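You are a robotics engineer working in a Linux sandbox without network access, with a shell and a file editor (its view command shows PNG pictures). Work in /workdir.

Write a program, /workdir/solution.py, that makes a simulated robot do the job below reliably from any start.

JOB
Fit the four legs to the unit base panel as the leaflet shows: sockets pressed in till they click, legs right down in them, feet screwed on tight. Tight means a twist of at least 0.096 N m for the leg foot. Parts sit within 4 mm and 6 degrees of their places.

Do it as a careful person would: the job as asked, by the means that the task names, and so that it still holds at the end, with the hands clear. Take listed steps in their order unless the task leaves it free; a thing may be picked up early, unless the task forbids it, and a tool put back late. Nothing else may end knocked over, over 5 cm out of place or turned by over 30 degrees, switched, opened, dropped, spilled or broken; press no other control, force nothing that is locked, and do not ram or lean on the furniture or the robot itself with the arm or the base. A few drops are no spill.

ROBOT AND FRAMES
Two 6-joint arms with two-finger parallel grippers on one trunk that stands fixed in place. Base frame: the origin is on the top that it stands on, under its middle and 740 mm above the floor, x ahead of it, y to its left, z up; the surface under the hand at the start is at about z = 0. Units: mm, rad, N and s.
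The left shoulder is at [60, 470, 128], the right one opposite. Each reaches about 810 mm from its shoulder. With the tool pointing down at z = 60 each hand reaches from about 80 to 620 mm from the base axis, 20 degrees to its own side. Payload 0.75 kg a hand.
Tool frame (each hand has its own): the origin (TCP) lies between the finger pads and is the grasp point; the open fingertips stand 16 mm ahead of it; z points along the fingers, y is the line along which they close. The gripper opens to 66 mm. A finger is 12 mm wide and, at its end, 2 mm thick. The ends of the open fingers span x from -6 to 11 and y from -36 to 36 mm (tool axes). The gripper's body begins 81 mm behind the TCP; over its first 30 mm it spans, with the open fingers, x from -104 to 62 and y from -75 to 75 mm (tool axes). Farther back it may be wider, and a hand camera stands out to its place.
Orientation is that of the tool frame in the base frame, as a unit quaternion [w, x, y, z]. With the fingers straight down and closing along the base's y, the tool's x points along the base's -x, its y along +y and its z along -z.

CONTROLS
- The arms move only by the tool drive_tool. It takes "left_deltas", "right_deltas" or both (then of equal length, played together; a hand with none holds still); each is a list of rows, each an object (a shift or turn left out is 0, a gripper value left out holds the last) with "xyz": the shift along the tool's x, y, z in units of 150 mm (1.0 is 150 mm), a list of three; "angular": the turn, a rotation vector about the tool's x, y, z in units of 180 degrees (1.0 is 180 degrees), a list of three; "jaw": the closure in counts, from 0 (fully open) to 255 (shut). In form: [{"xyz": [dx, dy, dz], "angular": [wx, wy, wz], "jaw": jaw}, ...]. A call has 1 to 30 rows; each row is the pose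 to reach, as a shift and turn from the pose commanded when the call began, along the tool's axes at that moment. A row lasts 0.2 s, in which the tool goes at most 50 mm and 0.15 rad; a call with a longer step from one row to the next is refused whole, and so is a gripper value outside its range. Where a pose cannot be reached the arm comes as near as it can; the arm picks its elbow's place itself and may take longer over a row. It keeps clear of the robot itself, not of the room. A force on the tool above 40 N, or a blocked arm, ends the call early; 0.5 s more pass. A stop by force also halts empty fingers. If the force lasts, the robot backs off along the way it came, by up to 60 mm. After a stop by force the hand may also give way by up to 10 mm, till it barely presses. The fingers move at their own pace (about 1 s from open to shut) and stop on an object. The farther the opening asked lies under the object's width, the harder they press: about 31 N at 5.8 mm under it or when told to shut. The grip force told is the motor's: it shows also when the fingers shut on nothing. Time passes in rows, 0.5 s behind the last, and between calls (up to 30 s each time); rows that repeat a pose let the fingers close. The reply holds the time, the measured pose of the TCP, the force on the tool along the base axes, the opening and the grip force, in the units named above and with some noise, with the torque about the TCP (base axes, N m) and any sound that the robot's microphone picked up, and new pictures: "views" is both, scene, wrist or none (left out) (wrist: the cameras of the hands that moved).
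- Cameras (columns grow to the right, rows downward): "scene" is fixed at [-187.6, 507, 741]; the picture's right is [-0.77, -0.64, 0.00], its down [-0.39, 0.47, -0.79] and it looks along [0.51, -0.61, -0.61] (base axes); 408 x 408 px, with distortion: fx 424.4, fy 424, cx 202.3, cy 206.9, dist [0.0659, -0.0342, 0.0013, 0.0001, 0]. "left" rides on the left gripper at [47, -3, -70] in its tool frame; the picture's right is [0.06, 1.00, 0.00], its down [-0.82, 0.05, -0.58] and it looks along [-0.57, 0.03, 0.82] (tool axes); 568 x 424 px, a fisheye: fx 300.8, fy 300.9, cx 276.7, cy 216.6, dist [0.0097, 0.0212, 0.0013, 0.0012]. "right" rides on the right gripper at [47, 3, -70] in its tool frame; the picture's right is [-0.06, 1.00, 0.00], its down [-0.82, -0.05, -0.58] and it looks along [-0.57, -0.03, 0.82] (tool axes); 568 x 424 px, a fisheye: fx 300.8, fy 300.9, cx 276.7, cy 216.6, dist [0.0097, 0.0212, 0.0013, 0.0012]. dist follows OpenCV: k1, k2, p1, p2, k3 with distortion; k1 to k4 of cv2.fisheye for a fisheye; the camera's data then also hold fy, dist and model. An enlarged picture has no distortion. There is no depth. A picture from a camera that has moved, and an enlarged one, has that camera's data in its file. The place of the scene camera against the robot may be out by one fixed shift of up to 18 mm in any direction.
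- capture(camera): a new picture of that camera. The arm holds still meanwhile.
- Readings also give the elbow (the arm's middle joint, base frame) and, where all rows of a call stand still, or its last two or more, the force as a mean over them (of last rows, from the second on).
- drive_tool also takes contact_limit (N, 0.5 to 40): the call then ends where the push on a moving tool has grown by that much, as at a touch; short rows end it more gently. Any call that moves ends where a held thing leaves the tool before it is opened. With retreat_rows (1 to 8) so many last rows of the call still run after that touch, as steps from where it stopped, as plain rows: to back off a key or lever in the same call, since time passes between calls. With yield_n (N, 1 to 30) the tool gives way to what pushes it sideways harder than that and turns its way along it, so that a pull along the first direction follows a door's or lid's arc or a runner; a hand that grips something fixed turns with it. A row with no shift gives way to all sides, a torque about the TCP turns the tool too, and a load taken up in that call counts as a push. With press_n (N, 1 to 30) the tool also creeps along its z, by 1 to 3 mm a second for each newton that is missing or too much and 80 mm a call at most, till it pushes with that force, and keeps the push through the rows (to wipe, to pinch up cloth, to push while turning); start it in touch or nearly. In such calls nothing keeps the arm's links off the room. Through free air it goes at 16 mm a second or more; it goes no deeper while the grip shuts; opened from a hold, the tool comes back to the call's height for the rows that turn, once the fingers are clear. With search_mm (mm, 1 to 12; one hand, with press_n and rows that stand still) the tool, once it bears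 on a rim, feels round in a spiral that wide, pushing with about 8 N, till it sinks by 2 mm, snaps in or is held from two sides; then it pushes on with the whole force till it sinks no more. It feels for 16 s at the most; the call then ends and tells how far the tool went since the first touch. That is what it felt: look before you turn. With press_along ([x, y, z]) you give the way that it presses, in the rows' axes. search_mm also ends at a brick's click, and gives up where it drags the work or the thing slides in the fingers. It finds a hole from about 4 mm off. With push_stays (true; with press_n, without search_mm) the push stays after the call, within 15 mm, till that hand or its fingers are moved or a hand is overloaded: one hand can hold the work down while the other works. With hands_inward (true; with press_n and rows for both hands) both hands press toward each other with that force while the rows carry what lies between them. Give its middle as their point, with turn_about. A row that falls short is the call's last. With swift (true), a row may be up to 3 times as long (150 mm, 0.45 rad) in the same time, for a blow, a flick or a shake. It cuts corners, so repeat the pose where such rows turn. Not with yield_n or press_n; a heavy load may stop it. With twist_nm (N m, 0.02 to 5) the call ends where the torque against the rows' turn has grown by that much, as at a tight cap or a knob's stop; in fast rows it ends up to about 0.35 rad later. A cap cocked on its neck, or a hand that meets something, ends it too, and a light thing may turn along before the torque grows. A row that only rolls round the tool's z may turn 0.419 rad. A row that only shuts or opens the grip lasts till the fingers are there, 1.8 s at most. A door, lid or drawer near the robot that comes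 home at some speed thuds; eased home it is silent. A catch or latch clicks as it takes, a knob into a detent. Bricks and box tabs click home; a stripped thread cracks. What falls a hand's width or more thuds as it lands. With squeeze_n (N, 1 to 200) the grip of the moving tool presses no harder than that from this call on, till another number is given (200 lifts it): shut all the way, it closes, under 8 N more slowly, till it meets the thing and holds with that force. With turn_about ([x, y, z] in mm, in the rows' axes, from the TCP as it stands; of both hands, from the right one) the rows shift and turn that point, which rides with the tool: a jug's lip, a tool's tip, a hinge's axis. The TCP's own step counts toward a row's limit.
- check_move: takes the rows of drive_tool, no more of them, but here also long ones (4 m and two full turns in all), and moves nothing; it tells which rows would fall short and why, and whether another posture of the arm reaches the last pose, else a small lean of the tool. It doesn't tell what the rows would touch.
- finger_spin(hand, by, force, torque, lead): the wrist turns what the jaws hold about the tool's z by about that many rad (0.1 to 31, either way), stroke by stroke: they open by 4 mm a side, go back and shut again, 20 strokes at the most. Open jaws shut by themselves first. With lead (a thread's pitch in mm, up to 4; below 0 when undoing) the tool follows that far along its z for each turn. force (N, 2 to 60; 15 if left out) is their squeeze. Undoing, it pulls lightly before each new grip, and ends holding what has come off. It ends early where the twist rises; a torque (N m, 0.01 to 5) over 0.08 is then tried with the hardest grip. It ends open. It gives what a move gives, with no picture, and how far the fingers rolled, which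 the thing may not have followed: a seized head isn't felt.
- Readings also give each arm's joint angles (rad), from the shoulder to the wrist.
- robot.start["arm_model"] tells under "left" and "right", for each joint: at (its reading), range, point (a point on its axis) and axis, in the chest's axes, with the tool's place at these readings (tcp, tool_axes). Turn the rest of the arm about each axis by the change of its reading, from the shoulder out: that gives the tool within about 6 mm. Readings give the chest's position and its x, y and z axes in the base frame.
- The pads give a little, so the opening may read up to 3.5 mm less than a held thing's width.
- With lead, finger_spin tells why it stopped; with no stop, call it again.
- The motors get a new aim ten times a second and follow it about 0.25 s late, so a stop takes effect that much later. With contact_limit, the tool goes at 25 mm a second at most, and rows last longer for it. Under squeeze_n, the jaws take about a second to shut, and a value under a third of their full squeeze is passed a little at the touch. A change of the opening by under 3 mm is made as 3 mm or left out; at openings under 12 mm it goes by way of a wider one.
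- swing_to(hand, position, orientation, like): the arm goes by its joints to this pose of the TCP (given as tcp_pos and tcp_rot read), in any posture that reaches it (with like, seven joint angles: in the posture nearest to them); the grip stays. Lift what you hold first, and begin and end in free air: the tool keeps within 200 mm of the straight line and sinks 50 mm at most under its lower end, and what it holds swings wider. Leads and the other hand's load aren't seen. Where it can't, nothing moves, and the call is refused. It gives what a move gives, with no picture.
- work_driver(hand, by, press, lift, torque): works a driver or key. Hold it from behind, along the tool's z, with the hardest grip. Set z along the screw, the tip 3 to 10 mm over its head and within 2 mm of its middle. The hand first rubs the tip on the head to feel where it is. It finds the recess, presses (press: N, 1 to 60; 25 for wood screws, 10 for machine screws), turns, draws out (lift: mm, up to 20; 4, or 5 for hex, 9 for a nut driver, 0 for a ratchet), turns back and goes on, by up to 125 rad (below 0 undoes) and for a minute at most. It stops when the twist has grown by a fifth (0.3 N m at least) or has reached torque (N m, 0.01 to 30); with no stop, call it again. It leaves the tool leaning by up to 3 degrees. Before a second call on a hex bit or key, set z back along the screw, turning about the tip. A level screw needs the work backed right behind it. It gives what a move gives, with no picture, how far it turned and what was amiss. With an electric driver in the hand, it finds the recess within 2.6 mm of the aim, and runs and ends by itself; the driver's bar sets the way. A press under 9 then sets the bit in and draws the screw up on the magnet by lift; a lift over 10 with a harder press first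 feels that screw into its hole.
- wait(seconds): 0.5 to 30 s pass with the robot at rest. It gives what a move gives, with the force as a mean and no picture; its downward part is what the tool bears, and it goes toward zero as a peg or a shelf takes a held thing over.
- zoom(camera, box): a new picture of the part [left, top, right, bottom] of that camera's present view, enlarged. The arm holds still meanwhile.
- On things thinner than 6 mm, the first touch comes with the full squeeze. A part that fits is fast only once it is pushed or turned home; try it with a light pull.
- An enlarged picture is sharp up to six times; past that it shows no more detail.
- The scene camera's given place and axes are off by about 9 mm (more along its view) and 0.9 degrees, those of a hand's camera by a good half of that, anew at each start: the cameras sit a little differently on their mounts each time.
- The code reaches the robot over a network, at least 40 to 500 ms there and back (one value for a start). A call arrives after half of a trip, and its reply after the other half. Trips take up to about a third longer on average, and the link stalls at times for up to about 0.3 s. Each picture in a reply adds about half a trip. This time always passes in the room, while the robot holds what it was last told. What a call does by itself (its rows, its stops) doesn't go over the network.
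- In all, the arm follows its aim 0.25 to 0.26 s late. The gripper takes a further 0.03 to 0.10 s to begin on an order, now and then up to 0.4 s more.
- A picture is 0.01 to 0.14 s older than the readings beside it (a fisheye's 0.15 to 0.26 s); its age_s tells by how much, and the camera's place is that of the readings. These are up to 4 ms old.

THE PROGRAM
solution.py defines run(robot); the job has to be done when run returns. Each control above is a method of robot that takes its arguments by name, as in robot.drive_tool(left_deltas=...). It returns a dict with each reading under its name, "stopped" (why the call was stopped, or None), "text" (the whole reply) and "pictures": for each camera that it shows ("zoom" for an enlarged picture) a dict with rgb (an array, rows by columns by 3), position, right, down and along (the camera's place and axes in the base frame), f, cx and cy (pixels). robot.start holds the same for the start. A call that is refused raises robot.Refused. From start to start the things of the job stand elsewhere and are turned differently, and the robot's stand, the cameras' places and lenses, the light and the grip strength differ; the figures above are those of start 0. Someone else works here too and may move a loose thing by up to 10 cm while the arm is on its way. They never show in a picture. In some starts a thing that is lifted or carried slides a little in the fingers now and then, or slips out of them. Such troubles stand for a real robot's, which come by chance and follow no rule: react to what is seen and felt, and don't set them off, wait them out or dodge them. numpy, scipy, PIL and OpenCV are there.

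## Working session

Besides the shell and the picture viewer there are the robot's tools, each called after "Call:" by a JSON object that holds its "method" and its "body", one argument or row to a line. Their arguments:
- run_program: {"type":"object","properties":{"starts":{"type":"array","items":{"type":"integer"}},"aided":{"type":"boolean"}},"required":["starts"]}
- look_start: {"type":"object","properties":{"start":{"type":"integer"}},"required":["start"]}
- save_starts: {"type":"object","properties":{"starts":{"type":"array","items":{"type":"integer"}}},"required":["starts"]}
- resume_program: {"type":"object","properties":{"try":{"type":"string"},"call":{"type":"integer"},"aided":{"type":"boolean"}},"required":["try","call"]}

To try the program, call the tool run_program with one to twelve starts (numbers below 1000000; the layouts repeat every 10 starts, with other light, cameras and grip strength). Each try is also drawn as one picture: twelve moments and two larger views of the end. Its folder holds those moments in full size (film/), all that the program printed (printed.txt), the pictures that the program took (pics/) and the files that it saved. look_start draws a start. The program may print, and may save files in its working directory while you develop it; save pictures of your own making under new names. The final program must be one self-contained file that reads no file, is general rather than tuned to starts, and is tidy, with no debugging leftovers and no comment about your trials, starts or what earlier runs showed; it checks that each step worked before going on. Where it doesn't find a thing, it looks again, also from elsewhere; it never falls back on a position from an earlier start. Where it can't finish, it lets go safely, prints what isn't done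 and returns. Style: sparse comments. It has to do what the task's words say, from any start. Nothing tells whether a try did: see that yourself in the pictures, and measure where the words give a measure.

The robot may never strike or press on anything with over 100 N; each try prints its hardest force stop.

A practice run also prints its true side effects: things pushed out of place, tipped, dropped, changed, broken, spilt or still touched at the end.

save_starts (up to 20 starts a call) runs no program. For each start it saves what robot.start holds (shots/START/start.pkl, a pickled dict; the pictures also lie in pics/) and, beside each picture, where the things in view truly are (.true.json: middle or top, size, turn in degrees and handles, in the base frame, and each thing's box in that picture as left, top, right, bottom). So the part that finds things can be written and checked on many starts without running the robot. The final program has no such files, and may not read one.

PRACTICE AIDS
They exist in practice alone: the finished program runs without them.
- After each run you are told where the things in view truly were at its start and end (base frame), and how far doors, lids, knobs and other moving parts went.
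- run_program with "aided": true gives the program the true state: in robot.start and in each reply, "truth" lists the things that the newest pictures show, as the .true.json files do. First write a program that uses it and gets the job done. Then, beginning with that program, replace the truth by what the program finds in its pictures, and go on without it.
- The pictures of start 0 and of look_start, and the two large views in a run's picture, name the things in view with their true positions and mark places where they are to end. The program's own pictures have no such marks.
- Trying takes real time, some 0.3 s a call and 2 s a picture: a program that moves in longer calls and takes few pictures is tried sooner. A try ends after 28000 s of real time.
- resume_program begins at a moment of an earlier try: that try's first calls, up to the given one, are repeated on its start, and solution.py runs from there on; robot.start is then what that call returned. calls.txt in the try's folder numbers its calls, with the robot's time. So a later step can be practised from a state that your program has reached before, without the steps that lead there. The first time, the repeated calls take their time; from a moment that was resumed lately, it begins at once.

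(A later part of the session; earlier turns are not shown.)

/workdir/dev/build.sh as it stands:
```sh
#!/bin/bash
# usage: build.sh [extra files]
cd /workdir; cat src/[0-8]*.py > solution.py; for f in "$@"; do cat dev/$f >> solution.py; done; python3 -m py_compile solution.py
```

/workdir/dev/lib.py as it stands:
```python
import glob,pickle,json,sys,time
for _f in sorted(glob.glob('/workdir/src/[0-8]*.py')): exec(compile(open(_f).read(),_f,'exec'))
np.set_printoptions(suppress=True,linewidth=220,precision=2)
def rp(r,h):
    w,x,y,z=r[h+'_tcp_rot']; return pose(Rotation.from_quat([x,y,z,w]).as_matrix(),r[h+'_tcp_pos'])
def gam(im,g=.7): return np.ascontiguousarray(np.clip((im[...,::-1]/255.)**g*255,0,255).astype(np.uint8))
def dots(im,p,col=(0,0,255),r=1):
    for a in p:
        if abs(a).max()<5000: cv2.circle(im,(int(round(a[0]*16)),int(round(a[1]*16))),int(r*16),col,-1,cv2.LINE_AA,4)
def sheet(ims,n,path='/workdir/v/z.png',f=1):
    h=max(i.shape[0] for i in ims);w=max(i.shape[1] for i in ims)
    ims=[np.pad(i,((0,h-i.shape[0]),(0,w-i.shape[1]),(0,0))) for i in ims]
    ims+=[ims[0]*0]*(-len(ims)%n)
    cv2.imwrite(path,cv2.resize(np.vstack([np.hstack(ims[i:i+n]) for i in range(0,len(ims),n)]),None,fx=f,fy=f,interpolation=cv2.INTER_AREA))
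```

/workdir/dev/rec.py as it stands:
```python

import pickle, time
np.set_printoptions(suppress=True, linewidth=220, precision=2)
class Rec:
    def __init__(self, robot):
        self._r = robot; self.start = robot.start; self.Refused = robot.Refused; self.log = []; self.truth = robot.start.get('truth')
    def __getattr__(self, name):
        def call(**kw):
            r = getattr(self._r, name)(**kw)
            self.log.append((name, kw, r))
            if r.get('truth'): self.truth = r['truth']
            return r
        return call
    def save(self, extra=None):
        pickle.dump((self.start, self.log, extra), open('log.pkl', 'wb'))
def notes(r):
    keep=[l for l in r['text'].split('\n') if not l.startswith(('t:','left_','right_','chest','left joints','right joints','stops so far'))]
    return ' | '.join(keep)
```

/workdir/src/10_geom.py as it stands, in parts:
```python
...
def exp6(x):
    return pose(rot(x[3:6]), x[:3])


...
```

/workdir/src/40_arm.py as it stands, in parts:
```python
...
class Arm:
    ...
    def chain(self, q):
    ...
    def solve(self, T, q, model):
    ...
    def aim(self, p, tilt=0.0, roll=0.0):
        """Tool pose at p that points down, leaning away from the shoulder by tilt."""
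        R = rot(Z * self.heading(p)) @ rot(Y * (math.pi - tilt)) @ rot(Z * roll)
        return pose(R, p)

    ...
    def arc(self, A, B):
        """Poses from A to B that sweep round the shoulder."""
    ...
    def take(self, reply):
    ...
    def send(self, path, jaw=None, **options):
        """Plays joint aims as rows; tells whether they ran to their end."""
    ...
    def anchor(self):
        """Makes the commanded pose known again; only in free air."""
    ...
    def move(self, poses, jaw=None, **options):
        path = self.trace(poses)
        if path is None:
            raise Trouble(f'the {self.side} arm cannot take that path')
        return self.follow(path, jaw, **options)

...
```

```bash
cd /workdir/dev; cat > an9.py <<'EOF'
from lib import *
start,log,extra=pickle.load(open('../runs/005_start1/log.pkl','rb'))
class R: pass
r=R(); r.start=start
a=Arm(r,'right'); cmd=None; n=0
prev=np.array(start['right_joint angles'])[a.live]
for name,kw,rep in log:
    if name=='swing_to' and kw['hand']=='right': cmd=a.read.copy(); a.take(rep); qc=a.solve(cmd,a.q,a.chain)
    if name=='drive_tool' and 'right_deltas' in kw:
        row=kw['right_deltas'][-1]; cmd=cmd@exp6(np.r_[np.array(row['xyz'])*150,np.array(row['angular'])*np.pi]); a.take(rep)
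        q2=a.solve(cmd,a.q,a.chain); n+=1; qr=np.array(rep['right_joint angles'])[a.live]
        if 42<n<66: print(len(kw['right_deltas']),'dcmd',((q2-qc)*1e3).round(0),'dq',((qr-prev)*1e3).round(0),'e',((qr-q2)*1e3).round(0),'ik-read',((a.q-qr)*1e3).round(0),rep['right_tcp_pos'],a.chain(qr)[0][:3,3]-rep['right_tcp_pos'],rep['left_tcp_pos'],rep['left_tcp_rot'])
        qc=q2; prev=qr
EOF
python3 an9.py
```

```text
1 dcmd [-0.  0. -0. 12.  1. -0.] dq [ 5. -7.  7.  2. -6.  7.] e [-5. 23. -2. -6.  5. -1.] ik-read [1. 0. 0. 2. 1. 1.] [224.9, -179.5, 200.8] [ 0.71 -0.19  0.37] [358.1, 470.2, 258.3] [0.002, -0.004, 1.0, -0.002]
1 dcmd [ -0.   0.   0. -22. -10.  -0.] dq [  0.   0.   2.  -2. -10. -12.] e [ -5.  23.  -0.  14.   4. -13.] ik-read [ 0.  0. -0.  1. -0.  0.] [226.3, -178.6, 201.5] [ 0.22 -0.2  -0.05] [358.1, 470.2, 258.3] [0.002, -0.004, 1.0, -0.002]
1 dcmd [ -9.  31. -23.   2.  21.  -1.] dq [-8.  5. -2. -7.  7.  4.] e [ -3.  -3.  21.   5. -10.  -9.] ik-read [ 1.  0.  1.  1.  1. -1.] [229.0, -181.0, 199.3] [0.49 0.04 0.49] [358.1, 470.2, 258.3] [0.002, -0.004, 1.0, -0.002]
1 dcmd [ -0.  -0.   0.  25. -17.  -0.] dq [ 1.  3. -7. 11.  2. 10.] e [-2.  0. 14. -9. 10.  1.] ik-read [-0. -1.  1.  1. -1.  0.] [228.5, -178.7, 201.4] [ 0.09 -0.01  0.03] [357.9, 470.4, 258.3] [0.002, -0.004, 1.0, -0.002]
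1 dcmd [-0.  0. -0.  3. 22.  0.] dq [ 0.  0. -2.  5. 10.  2.] e [-2.  0. 12. -7. -3.  3.] ik-read [-1.  0.  1.  5. -2. -5.] [226.9, -179.1, 200.8] [ 0.4  -0.26  0.38] [357.9, 470.4, 258.3] [0.002, -0.004, 1.0, -0.002]
1 dcmd [ 11. -30.  26. -24. -17. -10.] dq [  6.  -5.   9. -12.  -2. -14.] e [-7. 25. -5.  6. 13. -1.] ik-read [ 1. -1.  0. -1. -1.  1.] [225.7, -180.9, 199.6] [ 0.3  -0.13 -0.2 ] [357.9, 470.4, 258.3] [0.002, -0.004, 1.0, -0.002]
1 dcmd [  0.   0.   0.  -5. -11.  -0.] dq [  0.  -2.   5.  -2. -19.  -5.] e [-7. 23.  0.  8.  4. -6.] ik-read [ 1. -0.  1. -1. -2.  1.] [227.0, -179.4, 200.0] [ 0.29 -0.17  0.1 ] [357.8, 470.4, 258.4] [0.002, -0.004, 1.0, -0.002]
1 dcmd [ -8.  31. -28.  16.  23.  11.] dq [ 0. -1. -1.  5. 11. 14.] e [ 1. -9. 28. -3. -8. -3.] ik-read [ 1.  1. -1. -0. -2.  1.] [225.7, -180.0, 199.8] [ 0.08 -0.64 -0.14] [357.8, 470.4, 258.4] [0.002, -0.004, 1.0, -0.002]
11 dcmd [-345. -159.  196.  -25.  162. -784.] dq [-341. -131.  167.  -19.  167. -772.] e [ 5. 19. -2.  4. -3.  9.] ik-read [ 2. -0. -0. -1.  2.  3.] [255.2, -303.6, 159.3] [ 0.44 -0.13 -0.01] [357.8, 470.4, 258.5] [0.003, -0.004, 1.0, -0.002]
1 dcmd [ -0.   0.   0.  -6. -20.  -0.] dq [-3. -2.  2. -7. -7. -7.] e [ 2. 17.  0.  3. 10.  2.] ik-read [-2. -1.  0.  2. -1. -3.] [257.6, -304.8, 159.8] [-0.16  0.06 -0.23] [357.8, 470.4, 258.5] [0.003, -0.004, 1.0, -0.002]
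1 dcmd [-0.  0. -0. 18. -6. -0.] dq [ -2.   0.   0.   9. -10.  -1.] e [ 0. 17.  0. -6.  6.  1.] ik-read [-0. -1.  0.  2. -0. -3.] [258.0, -302.7, 160.5] [ 0.27 -0.13 -0.18] [357.8, 470.4, 258.6] [0.003, -0.004, 1.0, -0.002]
1 dcmd [  8.  32. -30.  -9.  22.   5.] dq [  5.   9. -12.  -2.  12.   5.] e [-3. -6. 18.  1. -4.  1.] ik-read [ 1. -1.  1. -0. -1.  1.] [258.1, -301.3, 161.2] [ 0.39 -0.06  0.28] [357.7, 470.4, 258.6] [0.003, -0.004, 1.0, -0.002]
1 dcmd [-12.   1.  27.   8.   0. -12.] dq [-1.  3.  5.  0.  3. -4.] e [ 8. -4. -4. -7. -1.  9.] ik-read [-1.  0.  2.  1. -1. -1.] [257.1, -302.8, 158.1] [0.22 0.13 0.57] [357.7, 470.4, 258.6] [0.003, -0.004, 1.0, -0.002]
1 dcmd [  0.   0.  -0.  -9. -12.   0.] dq [-2.  2.  2. -5. -3. -1.] e [ 6. -2. -2. -3.  8.  8.] ik-read [ 1.  0.  0. -1. -1.  1.] [258.4, -303.6, 157.6] [-0.14 -0.04  0.03] [357.7, 470.4, 258.6] [0.003, -0.004, 1.0, -0.002]
1 dcmd [ 0.  0. -0.  8. -0. -0.] dq [ -9.   0.   1.  12.  -4. -13.] e [-3. -2. -1.  1.  4. -5.] ik-read [ 2.  0.  0. -1. -1.  3.] [258.7, -303.3, 157.4] [ 0.19 -0.29  0.18] [357.7, 470.4, 258.7] [0.003, -0.004, 1.0, -0.002]
1 dcmd [-0.  0. -0.  9.  9.  0.] dq [0. 2. 0. 7. 6. 0.] e [-3. -0. -1. -1.  1. -5.] ik-read [ 2.  0. -1. -0.  0.  2.] [257.1, -303.0, 156.8] [ 0.23 -0.35 -0.13] [357.7, 470.4, 258.7] [0.003, -0.004, 1.0, -0.002]
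1 dcmd [  9. -28. -25. -10.  -6.   8.] dq [ 11.  -4. -10. -11.   0.  16.] e [-1. 24. 14. -2.  7.  3.] ik-read [-0.  1. -1.  1.  1. -3.] [258.7, -300.8, 161.4] [-0.18 -0.23 -0.11] [357.7, 470.4, 258.7] [0.003, -0.004, 1.0, -0.002]
9 dcmd [-152. -462. -116.  -15.  572. -795.] dq [-133. -473. -119.  -22.  567. -780.] e [18. 12. 11. -9.  2. 17.] ik-read [-3.  1.  1.  1. -1. -4.] [174.4, -399.5, 258.6] [-0.33  0.12  0.21] [357.7, 470.4, 258.8] [0.003, -0.004, 1.0, -0.002]
1 dcmd [-5. 29. 19. -0. -8. -3.] dq [-31.   2.   4.  15.   0. -32.] e [ -8. -14.  -4.   6.  10. -12.] ik-read [ 5. -1.  0. -3. -1.  3.] [174.6, -400.3, 257.3] [ 0.03 -0.1  -0.18] [357.6, 470.4, 258.8] [0.003, -0.004, 1.0, -0.002]
1 dcmd [-0. -0. -0.  7. -8. -0.] dq [ 10.   2.   2.  -3. -14.   9.] e [  2. -12.  -2.  -4.   4.  -3.] ik-read [ 4.  1. -0. -2.  1.  6.] [176.5, -398.2, 257.1] [ 0.04 -0.19  0.1 ] [357.6, 470.4, 258.8] [0.003, -0.004, 1.0, -0.002]
1 dcmd [14.  6. -0. -3. 14. 12.] dq [0. 5. 1. 3. 7. 2.] e [-11. -14.  -1.   2.  -4. -12.] ik-read [-3. -1.  1.  2. -2. -3.] [175.7, -398.1, 255.4] [-0.1  -0.16  0.23] [357.6, 470.4, 258.8] [0.003, -0.004, 1.0, -0.002]
1 dcmd [-0.  0.  0.  2. -0. -0.] dq [7. 0. 0. 0. 2. 7.] e [ -4. -14.  -1.   0.  -1.  -5.] ik-read [-3. -1.  2.  2. -1. -4.] [174.7, -397.7, 254.9] [0.08 0.06 0.58] [357.7, 470.5, 258.8] [0.003, -0.004, 1.0, -0.002]
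1 dcmd [ 0. -0.  0. -6. -9.  0.] dq [-14.   5.   2.   2.   0. -12.] e [-18.  -9.   1.   8.   8. -17.] ik-read [-5. -0. -0.  4. -1. -7.] [176.1, -398.5, 254.4] [-0.12 -0.18 -0.31] [357.7, 470.5, 258.8] [0.003, -0.004, 1.0, -0.002]
```

```bash
cd /workdir/dev; cat > exp4.py <<'EOF'
def run(robot):
    robot=Rec(robot)
    a=Arm(robot,'right'); a.anchor()
    a.move(a.arc(a.T,a.aim((330,-250,160))))
    def show(tag):
        r=a.reply; q=np.array(r['right_joint angles'])[a.live]
        print('%-8s'%tag,r['t'],'e',((q-a.sent)*1e3).round(0),'pos',r['right_tcp_pos'],'miss',a.read[:3,3]-a.chain(a.sent)[0][:3,3],r['right_wrist_force'])
    show('go')
    for i in range(3): a.take(robot.wait(seconds=.5)); show('wait')
    for i in range(6): a.send([a.sent]); show('zero')
    for i in range(3): a.send([a.sent]*4); show('zero4')
    for i in range(8): a.send([a.sent+[0,0,0,0,0,.01*(-1)**i]]); show('roll')
    for i in range(3): a.take(robot.wait(seconds=.5)); show('wait')
    for i in range(8): a.send([a.sent+[0,0,0,0,0,.01*(-1)**i]]*3); show('roll3')
    for i in range(8): a.send([a.sent+[0,0,0,0,0,.01*(-1)**i]],contact_limit=30); show('contact')
    for i in range(8): a.send([a.sent+[0,0,0,0,.003,0]]); show('j5')
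    a.take(robot.wait(seconds=10)); show('wait10')
EOF
./build.sh rec.py exp4.py
```

```text
(no output)
```

Call:
{"method": "run_program", "body": {
  "starts": [1]
}}

```text
start 1: the program ran to its end; ended at 59 s after 50 calls; force stops 0; side effects: none; picture: runs/006_start1/film.png
truly, at the start (base frame, mm): unit leg middle [252.0, -438.0, 48.0], turned 76.0 degrees; unit leg middle [337.0, -387.0, 48.0], turned -113.0 degrees; unit leg middle [412.0, -398.0, 48.0], turned 125.0 degrees; unit leg middle [453.0, -471.0, 48.0], turned -70.0 degrees; leg socket middle [483.0, 222.0, 22.0], turned -99.0 degrees; leg foot middle [135.0, -345.0, 21.0], turned 62.0 degrees; leg socket middle [483.0, 141.0, 22.0], turned 5.0 degrees; leg foot middle [218.0, -217.0, 21.0], turned 174.0 degrees; leg socket middle [275.0, 213.0, 22.0], turned -97.0 degrees; leg foot middle [551.0, -507.0, 21.0], turned 157.0 degrees; leg socket middle [338.0, 138.0, 28.0], turned -90.0 degrees; leg foot middle [338.0, -520.0, 21.0], turned -51.0 degrees; unit base panel middle [400.0, -150.0, 9.0], turned -90.0 degrees
truly, at the end (base frame, mm): unit leg middle [252.0, -438.0, 48.0], turned 76.0 degrees; unit leg middle [337.0, -387.0, 48.0], turned -113.0 degrees; unit leg middle [412.0, -398.0, 48.0], turned 125.0 degrees; unit leg middle [453.0, -471.0, 48.0], turned -70.0 degrees; leg socket middle [483.0, 222.0, 22.0], turned -99.0 degrees; leg foot middle [135.0, -345.0, 21.0], turned 62.0 degrees; leg socket middle [483.0, 141.0, 22.0], turned 5.0 degrees; leg foot middle [218.0, -217.0, 21.0], turned 174.0 degrees; leg socket middle [275.0, 213.0, 22.0], turned -97.0 degrees; leg foot middle [551.0, -507.0, 21.0], turned 157.0 degrees; leg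 socket middle [338.0, 138.0, 28.0], turned -90.0 degrees; leg foot middle [338.0, -520.0, 21.0], turned -51.0 degrees; unit base panel middle [400.0, -150.0, 9.0], turned -90.0 degrees; leaflet middle [670.0, -97.0, 133.0], turned -84.0 degrees
0.62 -3.69] [-5.3, -4.0, -0.3]
roll3    30.4 e [ 1.  5.  6. -1. -1.  3.] pos [326.6, -249.8, 152.2] miss [-1.28 -0.62 -3.79] [-1.4, -0.6, 0.9]
roll3    31.6 e [ 1.  5.  6. -1. -0. -2.] pos [326.5, -249.9, 152.3] miss [-1.39 -0.72 -3.69] [-7.1, -5.9, -3.2]
roll3    32.8 e [ 1.  5.  4. -1. -0.  1.] pos [326.5, -249.9, 152.4] miss [-1.38 -0.72 -3.59] [-7.2, -5.6, -2.5]
roll3    34.0 e [ 1.  5.  4. -1.  2. -4.] pos [326.4, -249.9, 152.5] miss [-1.49 -0.72 -3.49] [-6.7, -6.3, -2.4]
roll3    35.2 e [ 1.  7.  4. -1.  4.  6.] pos [326.3, -250.0, 152.6] miss [-1.58 -0.82 -3.39] [-7.2, -5.2, -1.6]
contact  36.0 e [ 1.  7.  3. -1.  4. -4.] pos [326.4, -249.9, 152.6] miss [-1.49 -0.72 -3.39] [-7.6, -5.2, -2.6]
contact  36.8 e [ 1.  7.  3. -1.  4.  6.] pos [326.5, -249.9, 152.7] miss [-1.38 -0.72 -3.29] [-5.8, -4.9, -1.5]
contact  37.6 e [ 1.  7.  3. -1.  4. -4.] pos [326.5, -249.9, 152.7] miss [-1.39 -0.72 -3.29] [-8.1, -3.8, -2.4]
contact  38.4 e [ 1.  7.  3. -1.  4.  6.] pos [326.6, -249.8, 152.8] miss [-1.28 -0.62 -3.19] [-6.2, -4.3, -2.6]
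contact  39.2 e [ 1.  7.  1. -1.  4. -4.] pos [326.6, -249.8, 152.8] miss [-1.29 -0.62 -3.19] [-6.4, -6.0, -2.8]
contact  40.0 e [ 1.  7.  1. -1.  4.  6.] pos [326.6, -249.8, 152.8] miss [-1.28 -0.62 -3.19] [0.1, -1.2, 3.3]
contact  40.9 e [ 1.  7.  1. -1.  4. -4.] pos [326.6, -249.8, 152.7] miss [-1.29 -0.62 -3.29] [-5.3, -4.3, -2.1]
contact  41.7 e [ 1.  7.  1. -1.  6.  6.] pos [326.7, -249.8, 152.8] miss [-1.18 -0.62 -3.19] [-5.6, -3.8, -1.8]
j5       42.5 e [ 1.  7.  1. -1.  3.  6.] pos [326.7, -249.8, 152.7] miss [-0.72 -0.24 -3.29] [0.4, -0.5, 2.9]
j5       43.3 e [ 1.  7.  1. -1. -0.  6.] pos [326.6, -249.8, 152.6] miss [-0.36  0.14 -3.4 ] [4.1, 4.2, 4.5]
j5       44.1 e [ 1.  9.  3. -1. -3. -3.] pos [326.5, -249.9, 152.4] miss [ 0.    0.42 -3.61] [1.7, 1.8, 3.1]
j5       44.9 e [ 1.  9.  3. -1.  2. -3.] pos [325.3, -251.0, 152.4] miss [-0.73 -0.3  -3.62] [-2.0, -2.3, -0.1]
j5       45.7 e [ 1.  9.  3. -1. -1. -3.] pos [325.2, -251.1, 152.4] miss [-0.37 -0.02 -3.63] [-3.4, -1.7, -0.4]
j5       46.5 e [ 1.  9.  3. -1. -4. -3.] pos [325.1, -251.1, 152.3] miss [-0.01  0.36 -3.75] [2.6, 1.2, 1.7]
j5       47.3 e [ 1.  9.  3. -1. -7. -3.] pos [325.0, -251.2, 152.2] miss [ 0.36  0.64 -3.86] [6.2, 4.7, 4.4]
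j5       48.1 e [ 1.  9.  3. -1. -1. -3.] pos [323.5, -252.5, 152.3] miss [-0.68 -0.28 -3.78] [-2.4, -2.0, -1.1]
wait10   58.7 e [ 1.  9.  3. -0.  1. -3.] pos [323.4, -252.5, 152.0] miss [-0.78 -0.28 -4.08] [-0.7, -1.4, -0.1]
```

```bash
cd /workdir; cat $(ls -d runs/*|tail -1)/printed.txt
```

```text
go       3.2 e [-6. -2. -1. -1.  2.  3.] pos [328.9, -250.8, 156.5] miss [ 1.02 -1.62  0.51] [1.7, 1.1, 7.1]
wait     4.3 e [-2. -0.  1. -1. -1.  3.] pos [328.8, -250.1, 155.9] miss [ 0.92 -0.92 -0.09] [1.6, 0.2, 7.5]
wait     5.4 e [-2. -0.  1. -1. -1.  3.] pos [328.6, -250.2, 155.5] miss [ 0.72 -1.02 -0.49] [1.9, 0.6, 6.2]
wait     6.5 e [-2. -0.  3. -1. -1.  3.] pos [328.4, -250.1, 155.1] miss [ 0.52 -0.92 -0.89] [0.7, -1.1, 6.1]
zero     7.3 e [-2.  2.  3. -1. -1.  3.] pos [328.3, -250.2, 154.9] miss [ 0.42 -1.02 -1.09] [0.9, 0.4, 5.0]
zero     8.1 e [-2.  2.  3. -1. -1.  3.] pos [328.2, -250.2, 154.7] miss [ 0.32 -1.02 -1.29] [-0.3, -0.9, 4.3]
zero     8.9 e [-2.  2.  3. -1. -1.  3.] pos [328.0, -250.2, 154.5] miss [ 0.12 -1.02 -1.49] [-0.7, -1.1, 4.8]
zero     9.7 e [-2.  2.  4. -1. -1.  3.] pos [327.9, -250.2, 154.3] miss [ 0.02 -1.02 -1.69] [-0.7, -0.9, 4.4]
zero     10.6 e [-2.  2.  4. -1. -1.  3.] pos [327.8, -250.2, 154.2] miss [-0.08 -1.02 -1.79] [-0.5, -0.8, 4.7]
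zero     11.3 e [-2.  2.  4. -1. -1.  3.] pos [327.8, -250.3, 154.0] miss [-0.08 -1.12 -1.99] [-0.8, -1.1, 2.5]
zero4    12.8 e [-2.  2.  4. -1. -3.  3.] pos [327.8, -250.3, 153.9] miss [-0.08 -1.12 -2.09] [-0.8, -1.4, 2.7]
zero4    14.2 e [-2.  2.  4. -1. -3.  3.] pos [327.7, -250.3, 153.7] miss [-0.18 -1.12 -2.29] [-1.3, -1.2, 2.7]
zero4    15.6 e [-2.  4.  6. -1. -3.  3.] pos [327.6, -250.3, 153.5] miss [-0.28 -1.12 -2.49] [-0.6, -2.3, 2.7]
roll     16.4 e [-0.  4.  6. -1. -3.  1.] pos [327.5, -250.2, 153.4] miss [-0.39 -1.02 -2.59] [1.3, -0.4, 3.5]
roll     17.2 e [-0.  4.  6. -1. -3.  8.] pos [327.3, -250.2, 153.0] miss [-0.58 -1.02 -2.99] [-0.5, -2.6, 1.5]
roll     18.0 e [-0.  4.  6. -1. -3. -2.] pos [327.2, -250.2, 153.0] miss [-0.69 -1.02 -2.99] [-1.3, -2.1, 1.5]
roll     18.8 e [-0.  4.  6. -1. -3.  1.] pos [327.2, -250.2, 152.9] miss [-0.68 -1.02 -3.09] [-1.4, -1.3, 0.6]
roll     19.6 e [-0.  4.  6. -1. -3. -1.] pos [327.1, -250.1, 152.8] miss [-0.79 -0.92 -3.19] [-1.4, -2.4, 1.2]
roll     20.4 e [-0.  4.  6. -1. -3.  6.] pos [327.0, -250.0, 152.7] miss [-0.88 -0.82 -3.29] [-1.8, -1.2, 1.7]
roll     21.4 e [ 1.  4.  6. -1. -3. -2.] pos [326.8, -249.9, 152.6] miss [-1.09 -0.72 -3.39] [-1.2, -1.5, 1.7]
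roll     22.2 e [ 1.  4.  6. -1. -3.  4.] pos [326.8, -250.0, 152.6] miss [-1.08 -0.82 -3.39] [-3.2, -2.7, -1.6]
wait     23.3 e [ 1.  4.  6. -1. -1.  4.] pos [326.8, -249.9, 152.6] miss [-1.08 -0.72 -3.39] [-3.1, -3.4, -0.3]
wait     24.4 e [ 1.  4.  6. -1. -1.  4.] pos [326.8, -249.9, 152.6] miss [-1.08 -0.72 -3.39] [-3.5, -2.0, -1.5]
wait     25.5 e [ 1.  5.  6. -1. -1.  4.] pos [326.8, -249.9, 152.5] miss [-1.08 -0.72 -3.49] [-2.5, -2.9, -1.5]
roll3    26.8 e [ 1.  5.  6. -1. -1. -1.] pos [326.6, -249.8, 152.5] miss [-1.29 -0.62 -3.49] [-1.4, -1.3, 1.5]
roll3    27.9 e [ 1.  5.  6. -1. -1.  4.] pos [326.6, -249.9, 152.3] miss [-1.28 -0.72 -3.69] [-1.3, -1.9, 0.5]
roll3    29.2 e [ 1.  5.  6. -1. -1. -2.] pos [326.6, -249.8, 152.3] miss [-1.29 -0.62 -3.69] [-5.3, -4.0, -0.3]
roll3    30.4 e [ 1.  5.  6. -1. -1.  3.] pos [326.6, -249.8, 152.2] miss [-1.28 -0.62 -3.79] [-1.4, -0.6, 0.9]
roll3    31.6 e [ 1.  5.  6. -1. -0. -2.] pos [326.5, -249.9, 152.3] miss [-1.39 -0.72 -3.69] [-7.1, -5.9, -3.2]
roll3    32.8 e [ 1.  5.  4. -1. -0.  1.] pos [326.5, -249.9, 152.4] miss [-1.38 -0.72 -3.59] [-7.2, -5.6, -2.5]
roll3    34.0 e [ 1.  5.  4. -1.  2. -4.] pos [326.4, -249.9, 152.5] miss [-1.49 -0.72 -3.49] [-6.7, -6.3, -2.4]
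roll3    35.2 e [ 1.  7.  4. -1.  4.  6.] pos [326.3, -250.0, 152.6] miss [-1.58 -0.82 -3.39] [-7.2, -5.2, -1.6]
contact  36.0 e [ 1.  7.  3. -1.  4. -4.] pos [326.4, -249.9, 152.6] miss [-1.49 -0.72 -3.39] [-7.6, -5.2, -2.6]
contact  36.8 e [ 1.  7.  3. -1.  4.  6.] pos [326.5, -249.9, 152.7] miss [-1.38 -0.72 -3.29] [-5.8, -4.9, -1.5]
contact  37.6 e [ 1.  7.  3. -1.  4. -4.] pos [326.5, -249.9, 152.7] miss [-1.39 -0.72 -3.29] [-8.1, -3.8, -2.4]
contact  38.4 e [ 1.  7.  3. -1.  4.  6.] pos [326.6, -249.8, 152.8] miss [-1.28 -0.62 -3.19] [-6.2, -4.3, -2.6]
contact  39.2 e [ 1.  7.  1. -1.  4. -4.] pos [326.6, -249.8, 152.8] miss [-1.29 -0.62 -3.19] [-6.4, -6.0, -2.8]
contact  40.0 e [ 1.  7.  1. -1.  4.  6.] pos [326.6, -249.8, 152.8] miss [-1.28 -0.62 -3.19] [0.1, -1.2, 3.3]
contact  40.9 e [ 1.  7.  1. -1.  4. -4.] pos [326.6, -249.8, 152.7] miss [-1.29 -0.62 -3.29] [-5.3, -4.3, -2.1]
contact  41.7 e [ 1.  7.  1. -1.  6.  6.] pos [326.7, -249.8, 152.8] miss [-1.18 -0.62 -3.19] [-5.6, -3.8, -1.8]
j5       42.5 e [ 1.  7.  1. -1.  3.  6.] pos [326.7, -249.8, 152.7] miss [-0.72 -0.24 -3.29] [0.4, -0.5, 2.9]
j5       43.3 e [ 1.  7.  1. -1. -0.  6.] pos [326.6, -249.8, 152.6] miss [-0.36  0.14 -3.4 ] [4.1, 4.2, 4.5]
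j5       44.1 e [ 1.  9.  3. -1. -3. -3.] pos [326.5, -249.9, 152.4] miss [ 0.    0.42 -3.61] [1.7, 1.8, 3.1]
j5       44.9 e [ 1.  9.  3. -1.  2. -3.] pos [325.3, -251.0, 152.4] miss [-0.73 -0.3  -3.62] [-2.0, -2.3, -0.1]
j5       45.7 e [ 1.  9.  3. -1. -1. -3.] pos [325.2, -251.1, 152.4] miss [-0.37 -0.02 -3.63] [-3.4, -1.7, -0.4]
j5       46.5 e [ 1.  9.  3. -1. -4. -3.] pos [325.1, -251.1, 152.3] miss [-0.01  0.36 -3.75] [2.6, 1.2, 1.7]
j5       47.3 e [ 1.  9.  3. -1. -7. -3.] pos [325.0, -251.2, 152.2] miss [ 0.36  0.64 -3.86] [6.2, 4.7, 4.4]
j5       48.1 e [ 1.  9.  3. -1. -1. -3.] pos [323.5, -252.5, 152.3] miss [-0.68 -0.28 -3.78] [-2.4, -2.0, -1.1]
wait10   58.7 e [ 1.  9.  3. -0.  1. -3.] pos [323.4, -252.5, 152.0] miss [-0.78 -0.28 -4.08] [-0.7, -1.4, -0.1]
```

```bash
cd /workdir; ls -la . src dev runs; wc -l src/*.py dev/*.py; cat src/10_geom.py src/20_shapes.py
```

```text
.:
total 68
drwxr-xr-x 10 agent agent  4096 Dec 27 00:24 .
drwxr-xr-x 22 root  root   4096 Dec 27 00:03 ..
drwxr-xr-x  2 agent agent  4096 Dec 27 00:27 __pycache__
drwxr-xr-x  2 agent agent  4096 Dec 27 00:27 dev
drwxr-xr-x  2 agent agent  4096 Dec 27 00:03 pics
drwxr-xr-x  8 agent agent  4096 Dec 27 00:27 runs
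drwxr-xr-x 22 agent agent  4096 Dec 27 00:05 shots
-rw-r--r--  1 agent agent 28462 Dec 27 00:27 solution.py
drwxr-xr-x  2 agent agent  4096 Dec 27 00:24 src
drwxr-xr-x  3 agent agent  4096 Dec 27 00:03 start0
drwxr-xr-x  2 agent agent  4096 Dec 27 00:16 v

dev:
total 19196
drwxr-xr-x  2 agent agent     4096 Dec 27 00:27 .
drwxr-xr-x 10 agent agent     4096 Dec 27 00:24 ..
-rw-r--r--  1 agent agent      895 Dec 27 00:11 an1.py
-rw-r--r--  1 agent agent      689 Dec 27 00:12 an2.py
-rw-r--r--  1 agent agent     2876 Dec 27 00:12 an3.py
-rw-r--r--  1 agent agent     1888 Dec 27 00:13 an4.py
-rw-r--r--  1 agent agent     1277 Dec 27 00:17 an5.py
-rw-r--r--  1 agent agent     1943 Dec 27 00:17 an6.py
-rw-r--r--  1 agent agent     1001 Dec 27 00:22 an7.py
-rw-r--r--  1 agent agent     2254 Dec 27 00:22 an8.py
-rw-r--r--  1 agent agent      904 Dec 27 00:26 an9.py
-rw-r--r--  1 agent agent     2862 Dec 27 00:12 base.py
-rwxr-xr-x  1 agent agent      175 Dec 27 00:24 build.sh
-rw-r--r--  1 agent agent 19573510 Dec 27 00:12 cal0.pkl
-rw-r--r--  1 agent agent     2212 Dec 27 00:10 exp1.py
-rw-r--r--  1 agent agent     1665 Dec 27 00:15 exp2.py
-rw-r--r--  1 agent agent     2231 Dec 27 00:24 exp3.py
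-rw-r--r--  1 agent agent      996 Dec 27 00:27 exp4.py
-rw-r--r--  1 agent agent     1130 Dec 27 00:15 exph.py
-rw-r--r--  1 agent agent      940 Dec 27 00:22 lib.py
-rw-r--r--  1 agent agent      790 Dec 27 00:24 rec.py

runs:
total 32
drwxr-xr-x  8 agent agent 4096 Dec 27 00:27 .
drwxr-xr-x 10 agent agent 4096 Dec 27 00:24 ..
drwxr-xr-x  4 agent agent 4096 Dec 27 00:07 002_start0
drwxr-xr-x  4 agent agent 4096 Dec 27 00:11 003_start0
drwxr-xr-x  4 agent agent 4096 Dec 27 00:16 004_start0
drwxr-xr-x  4 agent agent 4096 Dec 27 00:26 005_start1
drwxr-xr-x  4 agent agent 4096 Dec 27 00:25 005_start6
drwxr-xr-x  4 agent agent 4096 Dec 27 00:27 006_start1

src:
total 44
drwxr-xr-x  2 agent agent  4096 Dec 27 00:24 .
drwxr-xr-x 10 agent agent  4096 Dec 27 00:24 ..
-rw-r--r--  1 agent agent  1927 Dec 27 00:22 10_geom.py
-rw-r--r--  1 agent agent  4819 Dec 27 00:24 20_shapes.py
-rw-r--r--  1 agent agent  8585 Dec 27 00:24 30_vision.py
-rw-r--r--  1 agent agent 11345 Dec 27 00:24 40_arm.py
   98 src/10_geom.py
  102 src/20_shapes.py
  186 src/30_vision.py
  238 src/40_arm.py
   22 dev/an1.py
   12 dev/an2.py
   51 dev/an3.py
   40 dev/an4.py
   29 dev/an5.py
   29 dev/an6.py
   20 dev/an7.py
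   42 dev/an8.py
   13 dev/an9.py
   71 dev/base.py
   49 dev/exp1.py
   24 dev/exp2.py
   39 dev/exp3.py
   17 dev/exp4.py
   24 dev/exph.py
   14 dev/lib.py
   18 dev/rec.py
 1138 total
"""Fits four sockets, legs and feet to the unit base panel. Units: mm, rad, N."""
import itertools
import math

import cv2
import numpy as np
from scipy.optimize import least_squares
from scipy.spatial.transform import Rotation

X, Y, Z = np.eye(3)
DEG = math.pi / 180


class Trouble(Exception):
    pass


# ---------------------------------------------------------------- geometry

def unit(v):
    v = np.asarray(v, float)
    return v / (np.linalg.norm(v, axis=-1, keepdims=True) + 1e-12)


def norm(v):
    return float(np.linalg.norm(v))


def angle(a, b):
    return math.atan2(norm(np.cross(a, b)), float(np.dot(a, b)))


def rot(v):
    return cv2.Rodrigues(np.array(v, float).reshape(3, 1))[0]


def rotvec(R):
    return Rotation.from_matrix(R).as_rotvec()


def pose(R=np.eye(3), p=(0, 0, 0)):
    T = np.eye(4)
    T[:3, :3], T[:3, 3] = R, p
    return T


def inv(T):
    return pose(T[:3, :3].T, -T[:3, :3].T @ T[:3, 3])


def apply(T, P):
    return np.asarray(P, float) @ T[:3, :3].T + T[:3, 3]


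def shifted(T, d):
    return pose(T[:3, :3], T[:3, 3] + d)


def turned(T, w, about):
    R = rot(w)
    return pose(R @ T[:3, :3], about + R @ (T[:3, 3] - about))


def exp6(x):
    return pose(rot(x[3:6]), x[:3])


def log6(T):
    return np.r_[T[:3, 3], rotvec(T[:3, :3])]


def gap6(goal, T):
    return np.r_[goal[:3, 3] - T[:3, 3], rotvec(goal[:3, :3] @ T[:3, :3].T)]


def swing(a, b):
    """Smallest rotation vector that takes direction a to direction b."""
    return unit(np.cross(a, b)) * angle(a, b)


def frame(z, y, p=(0, 0, 0)):
    z = unit(z)
    x = unit(np.cross(y, z))
    return pose(np.c_[x, np.cross(z, x), z], p)


def level(yaw):
    return np.array([math.cos(yaw), math.sin(yaw), 0.0])


def ring(n):
    a = np.arange(n) * 2 * math.pi / n
    return np.c_[np.cos(a), np.sin(a), np.zeros(n)]


def line(a, b, n):
    return np.linspace(np.asarray(a, float), np.asarray(b, float), n)


# ---------------------------------------------------------------- shapes

class Shape:
    """A part as a stack of cylinders (radius, from z, to z); z is up once fitted."""

    def __init__(self, name, stack, grip_z, grip_width):
        self.name, self.stack = name, np.array(stack, float)
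        self.grip_z, self.grip_width = grip_z, grip_width
        self.low, self.high = self.stack[:, 1].min(), self.stack[:, 2].max()
        self.middle = Z * (self.low + self.high) / 2
        self.rims = np.array([np.vstack([ring(20) * r + Z * a, ring(20) * r + Z * b]) for r, a, b in stack])

    def hit(self, eye, P):
        d = P - eye
        dz = np.where(abs(d[:, 2]) < 1e-6, 1e-6, d[:, 2])
        nearest = -(d[:, :2] @ eye[:2]) / (np.sum(d[:, :2] ** 2, 1) + 1e-9)
        hit = np.zeros(len(P), bool)
        for r, a, b in self.stack:
            ta, tb = (a - eye[2]) / dz, (b - eye[2]) / dz
            t = np.clip(nearest, np.minimum(ta, tb), np.maximum(ta, tb))
            hit |= (t > 0) & (np.linalg.norm(eye[:2] + t[:, None] * d[:, :2], axis=1) < r)
        return hit

    def distance(self, P):
        rho = np.hypot(P[..., 0], P[..., 1])
        return np.min([np.hypot(np.maximum(rho - r, 0), np.maximum(np.maximum(a - P[..., 2], P[..., 2] - b), 0))
                       + np.minimum(np.maximum(rho - r, np.maximum(a - P[..., 2], P[..., 2] - b)), 0)
                       for r, a, b in self.stack], 0)

    def outline(self, eye):
        """Silhouette points seen from eye, with their outward directions."""
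        u = ring(90)
        P, D = [], []
        away, heading = math.hypot(eye[0], eye[1]), math.atan2(eye[1], eye[0])
        for r, a, b in self.stack:
            P += [u * r + Z * a, u * r + Z * b]
            D += [np.cross(Z, u)] * 2
            n = int((b - a) / 2.5)
            if away > r and n > 1:
                for side in (-1, 1):
                    p = r * level(heading + side * math.acos(r / away))
                    P.append(line(p + Z * (a + 1), p + Z * (b - 1), n))
                    D.append(np.tile(Z, (n, 1)))
        P, D = np.vstack(P), np.vstack(D)
        N = unit(np.cross(D, P - eye))
        front, back = self.hit(eye, P + 0.12 * N), self.hit(eye, P - 0.12 * N)
        keep = front != back
        return P[keep], (N * np.where(back, 1, -1)[:, None])[keep]


SOCKET = Shape('socket', [(7, -12, 0), (27.85, 0, 4), (20.9, 4, 32)], 22, 42)
LEG = Shape('leg', [(15.5, 0, 1.5), (16.9, 1.5, 78), (16.4, 78, 94), (14.4, 94, 96)], 82, 34)
FOOT = Shape('foot', [(20, 0, 30), (27.9, 30, 39.5), (26.5, 39.5, 41)], 35, 56)

# The panel's frame lies in the middle of its upper face.
PANEL_HALF, PANEL_THICK, HOLE_RADIUS = np.array([132.0, 190.0, 0.0]), 18.0, 7.15
HOLES = np.array([(a * 80.0, b * 140.0, 0.0) for a in (-1, 1) for b in (-1, 1)])


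def panel_outline(eye, holes=HOLES):
    P, D, N = [], [], []
    for out in (X, -X, Y, -Y):
        mid, along = out * PANEL_HALF, np.cross(Z, out)
        # The long sides are white like the face, so a side in view ends at its lower edge.
        if out[0] and (eye - mid) @ out > 0:
            mid = mid - Z * PANEL_THICK
        half = abs(along @ PANEL_HALF) - 3
        P.append(line(mid - along * half, mid + along * half, int(half / 2)))
        D.append(np.tile(along, (len(P[-1]), 1)))
        N.append(np.tile(out, (len(P[-1]), 1)))
    for hole in holes:
        P.append(hole + ring(24) * HOLE_RADIUS)
        D.append(np.cross(Z, ring(24)))
        N.append(-ring(24))
    P, D, N = np.vstack(P), np.vstack(D), np.vstack(N)
    across = unit(np.cross(D, P - eye))
    return P, across * np.sign(np.sum(across * N, 1))[:, None]


# Corners of a finger in the tool frame, y counted from its pad.
TIP_NEAR, TIP_FAR, TIP_BACK = np.array([(8.5, 0.1, 16), (-1.6, 0, 15.8), (8.5, 1.1, 16)])
EDGE_NEAR, EDGE_FAR = np.array([(4.0, 8.6, -20), (-7.0, 1.9, -20)])
FINGER = np.array([TIP_NEAR, TIP_FAR, TIP_BACK, TIP_FAR + 1.5 * Y, TIP_FAR + 4.2 * EDGE_FAR,
                   TIP_BACK + 3 * EDGE_NEAR, TIP_NEAR + 3 * EDGE_NEAR * (1, 0.1, 1), (-25, 36, -68)])
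KNUCKLE = np.array([(x, y, z) for x, z in ((18, -30), (27, -42), (31, -55), (31, -66), (-25, -66)) for y in (2, 45)])


def both_fingers(P, opening):
    return [(P + Y * opening / 2) * (1, side, 1) for side in (-1, 1)]


def finger_outline(eye, opening):
    P, N = [], []
    for a, b in ((TIP_NEAR, TIP_FAR), (TIP_BACK, TIP_BACK + EDGE_NEAR), (TIP_FAR, TIP_FAR + 1.5 * EDGE_FAR)):
        for points in both_fingers(line(a, b, 24)[2:-2], opening):
            n = unit(np.cross(points[-1] - points[0], points - eye))
            inside = np.array([0, np.sign(points[0, 1]) * (opening / 2 + 3), 6])
            P.append(points)
            N.append(n * np.sign(np.sum(n * (points - inside), 1))[:, None])
    return np.vstack(P), np.vstack(N)
```

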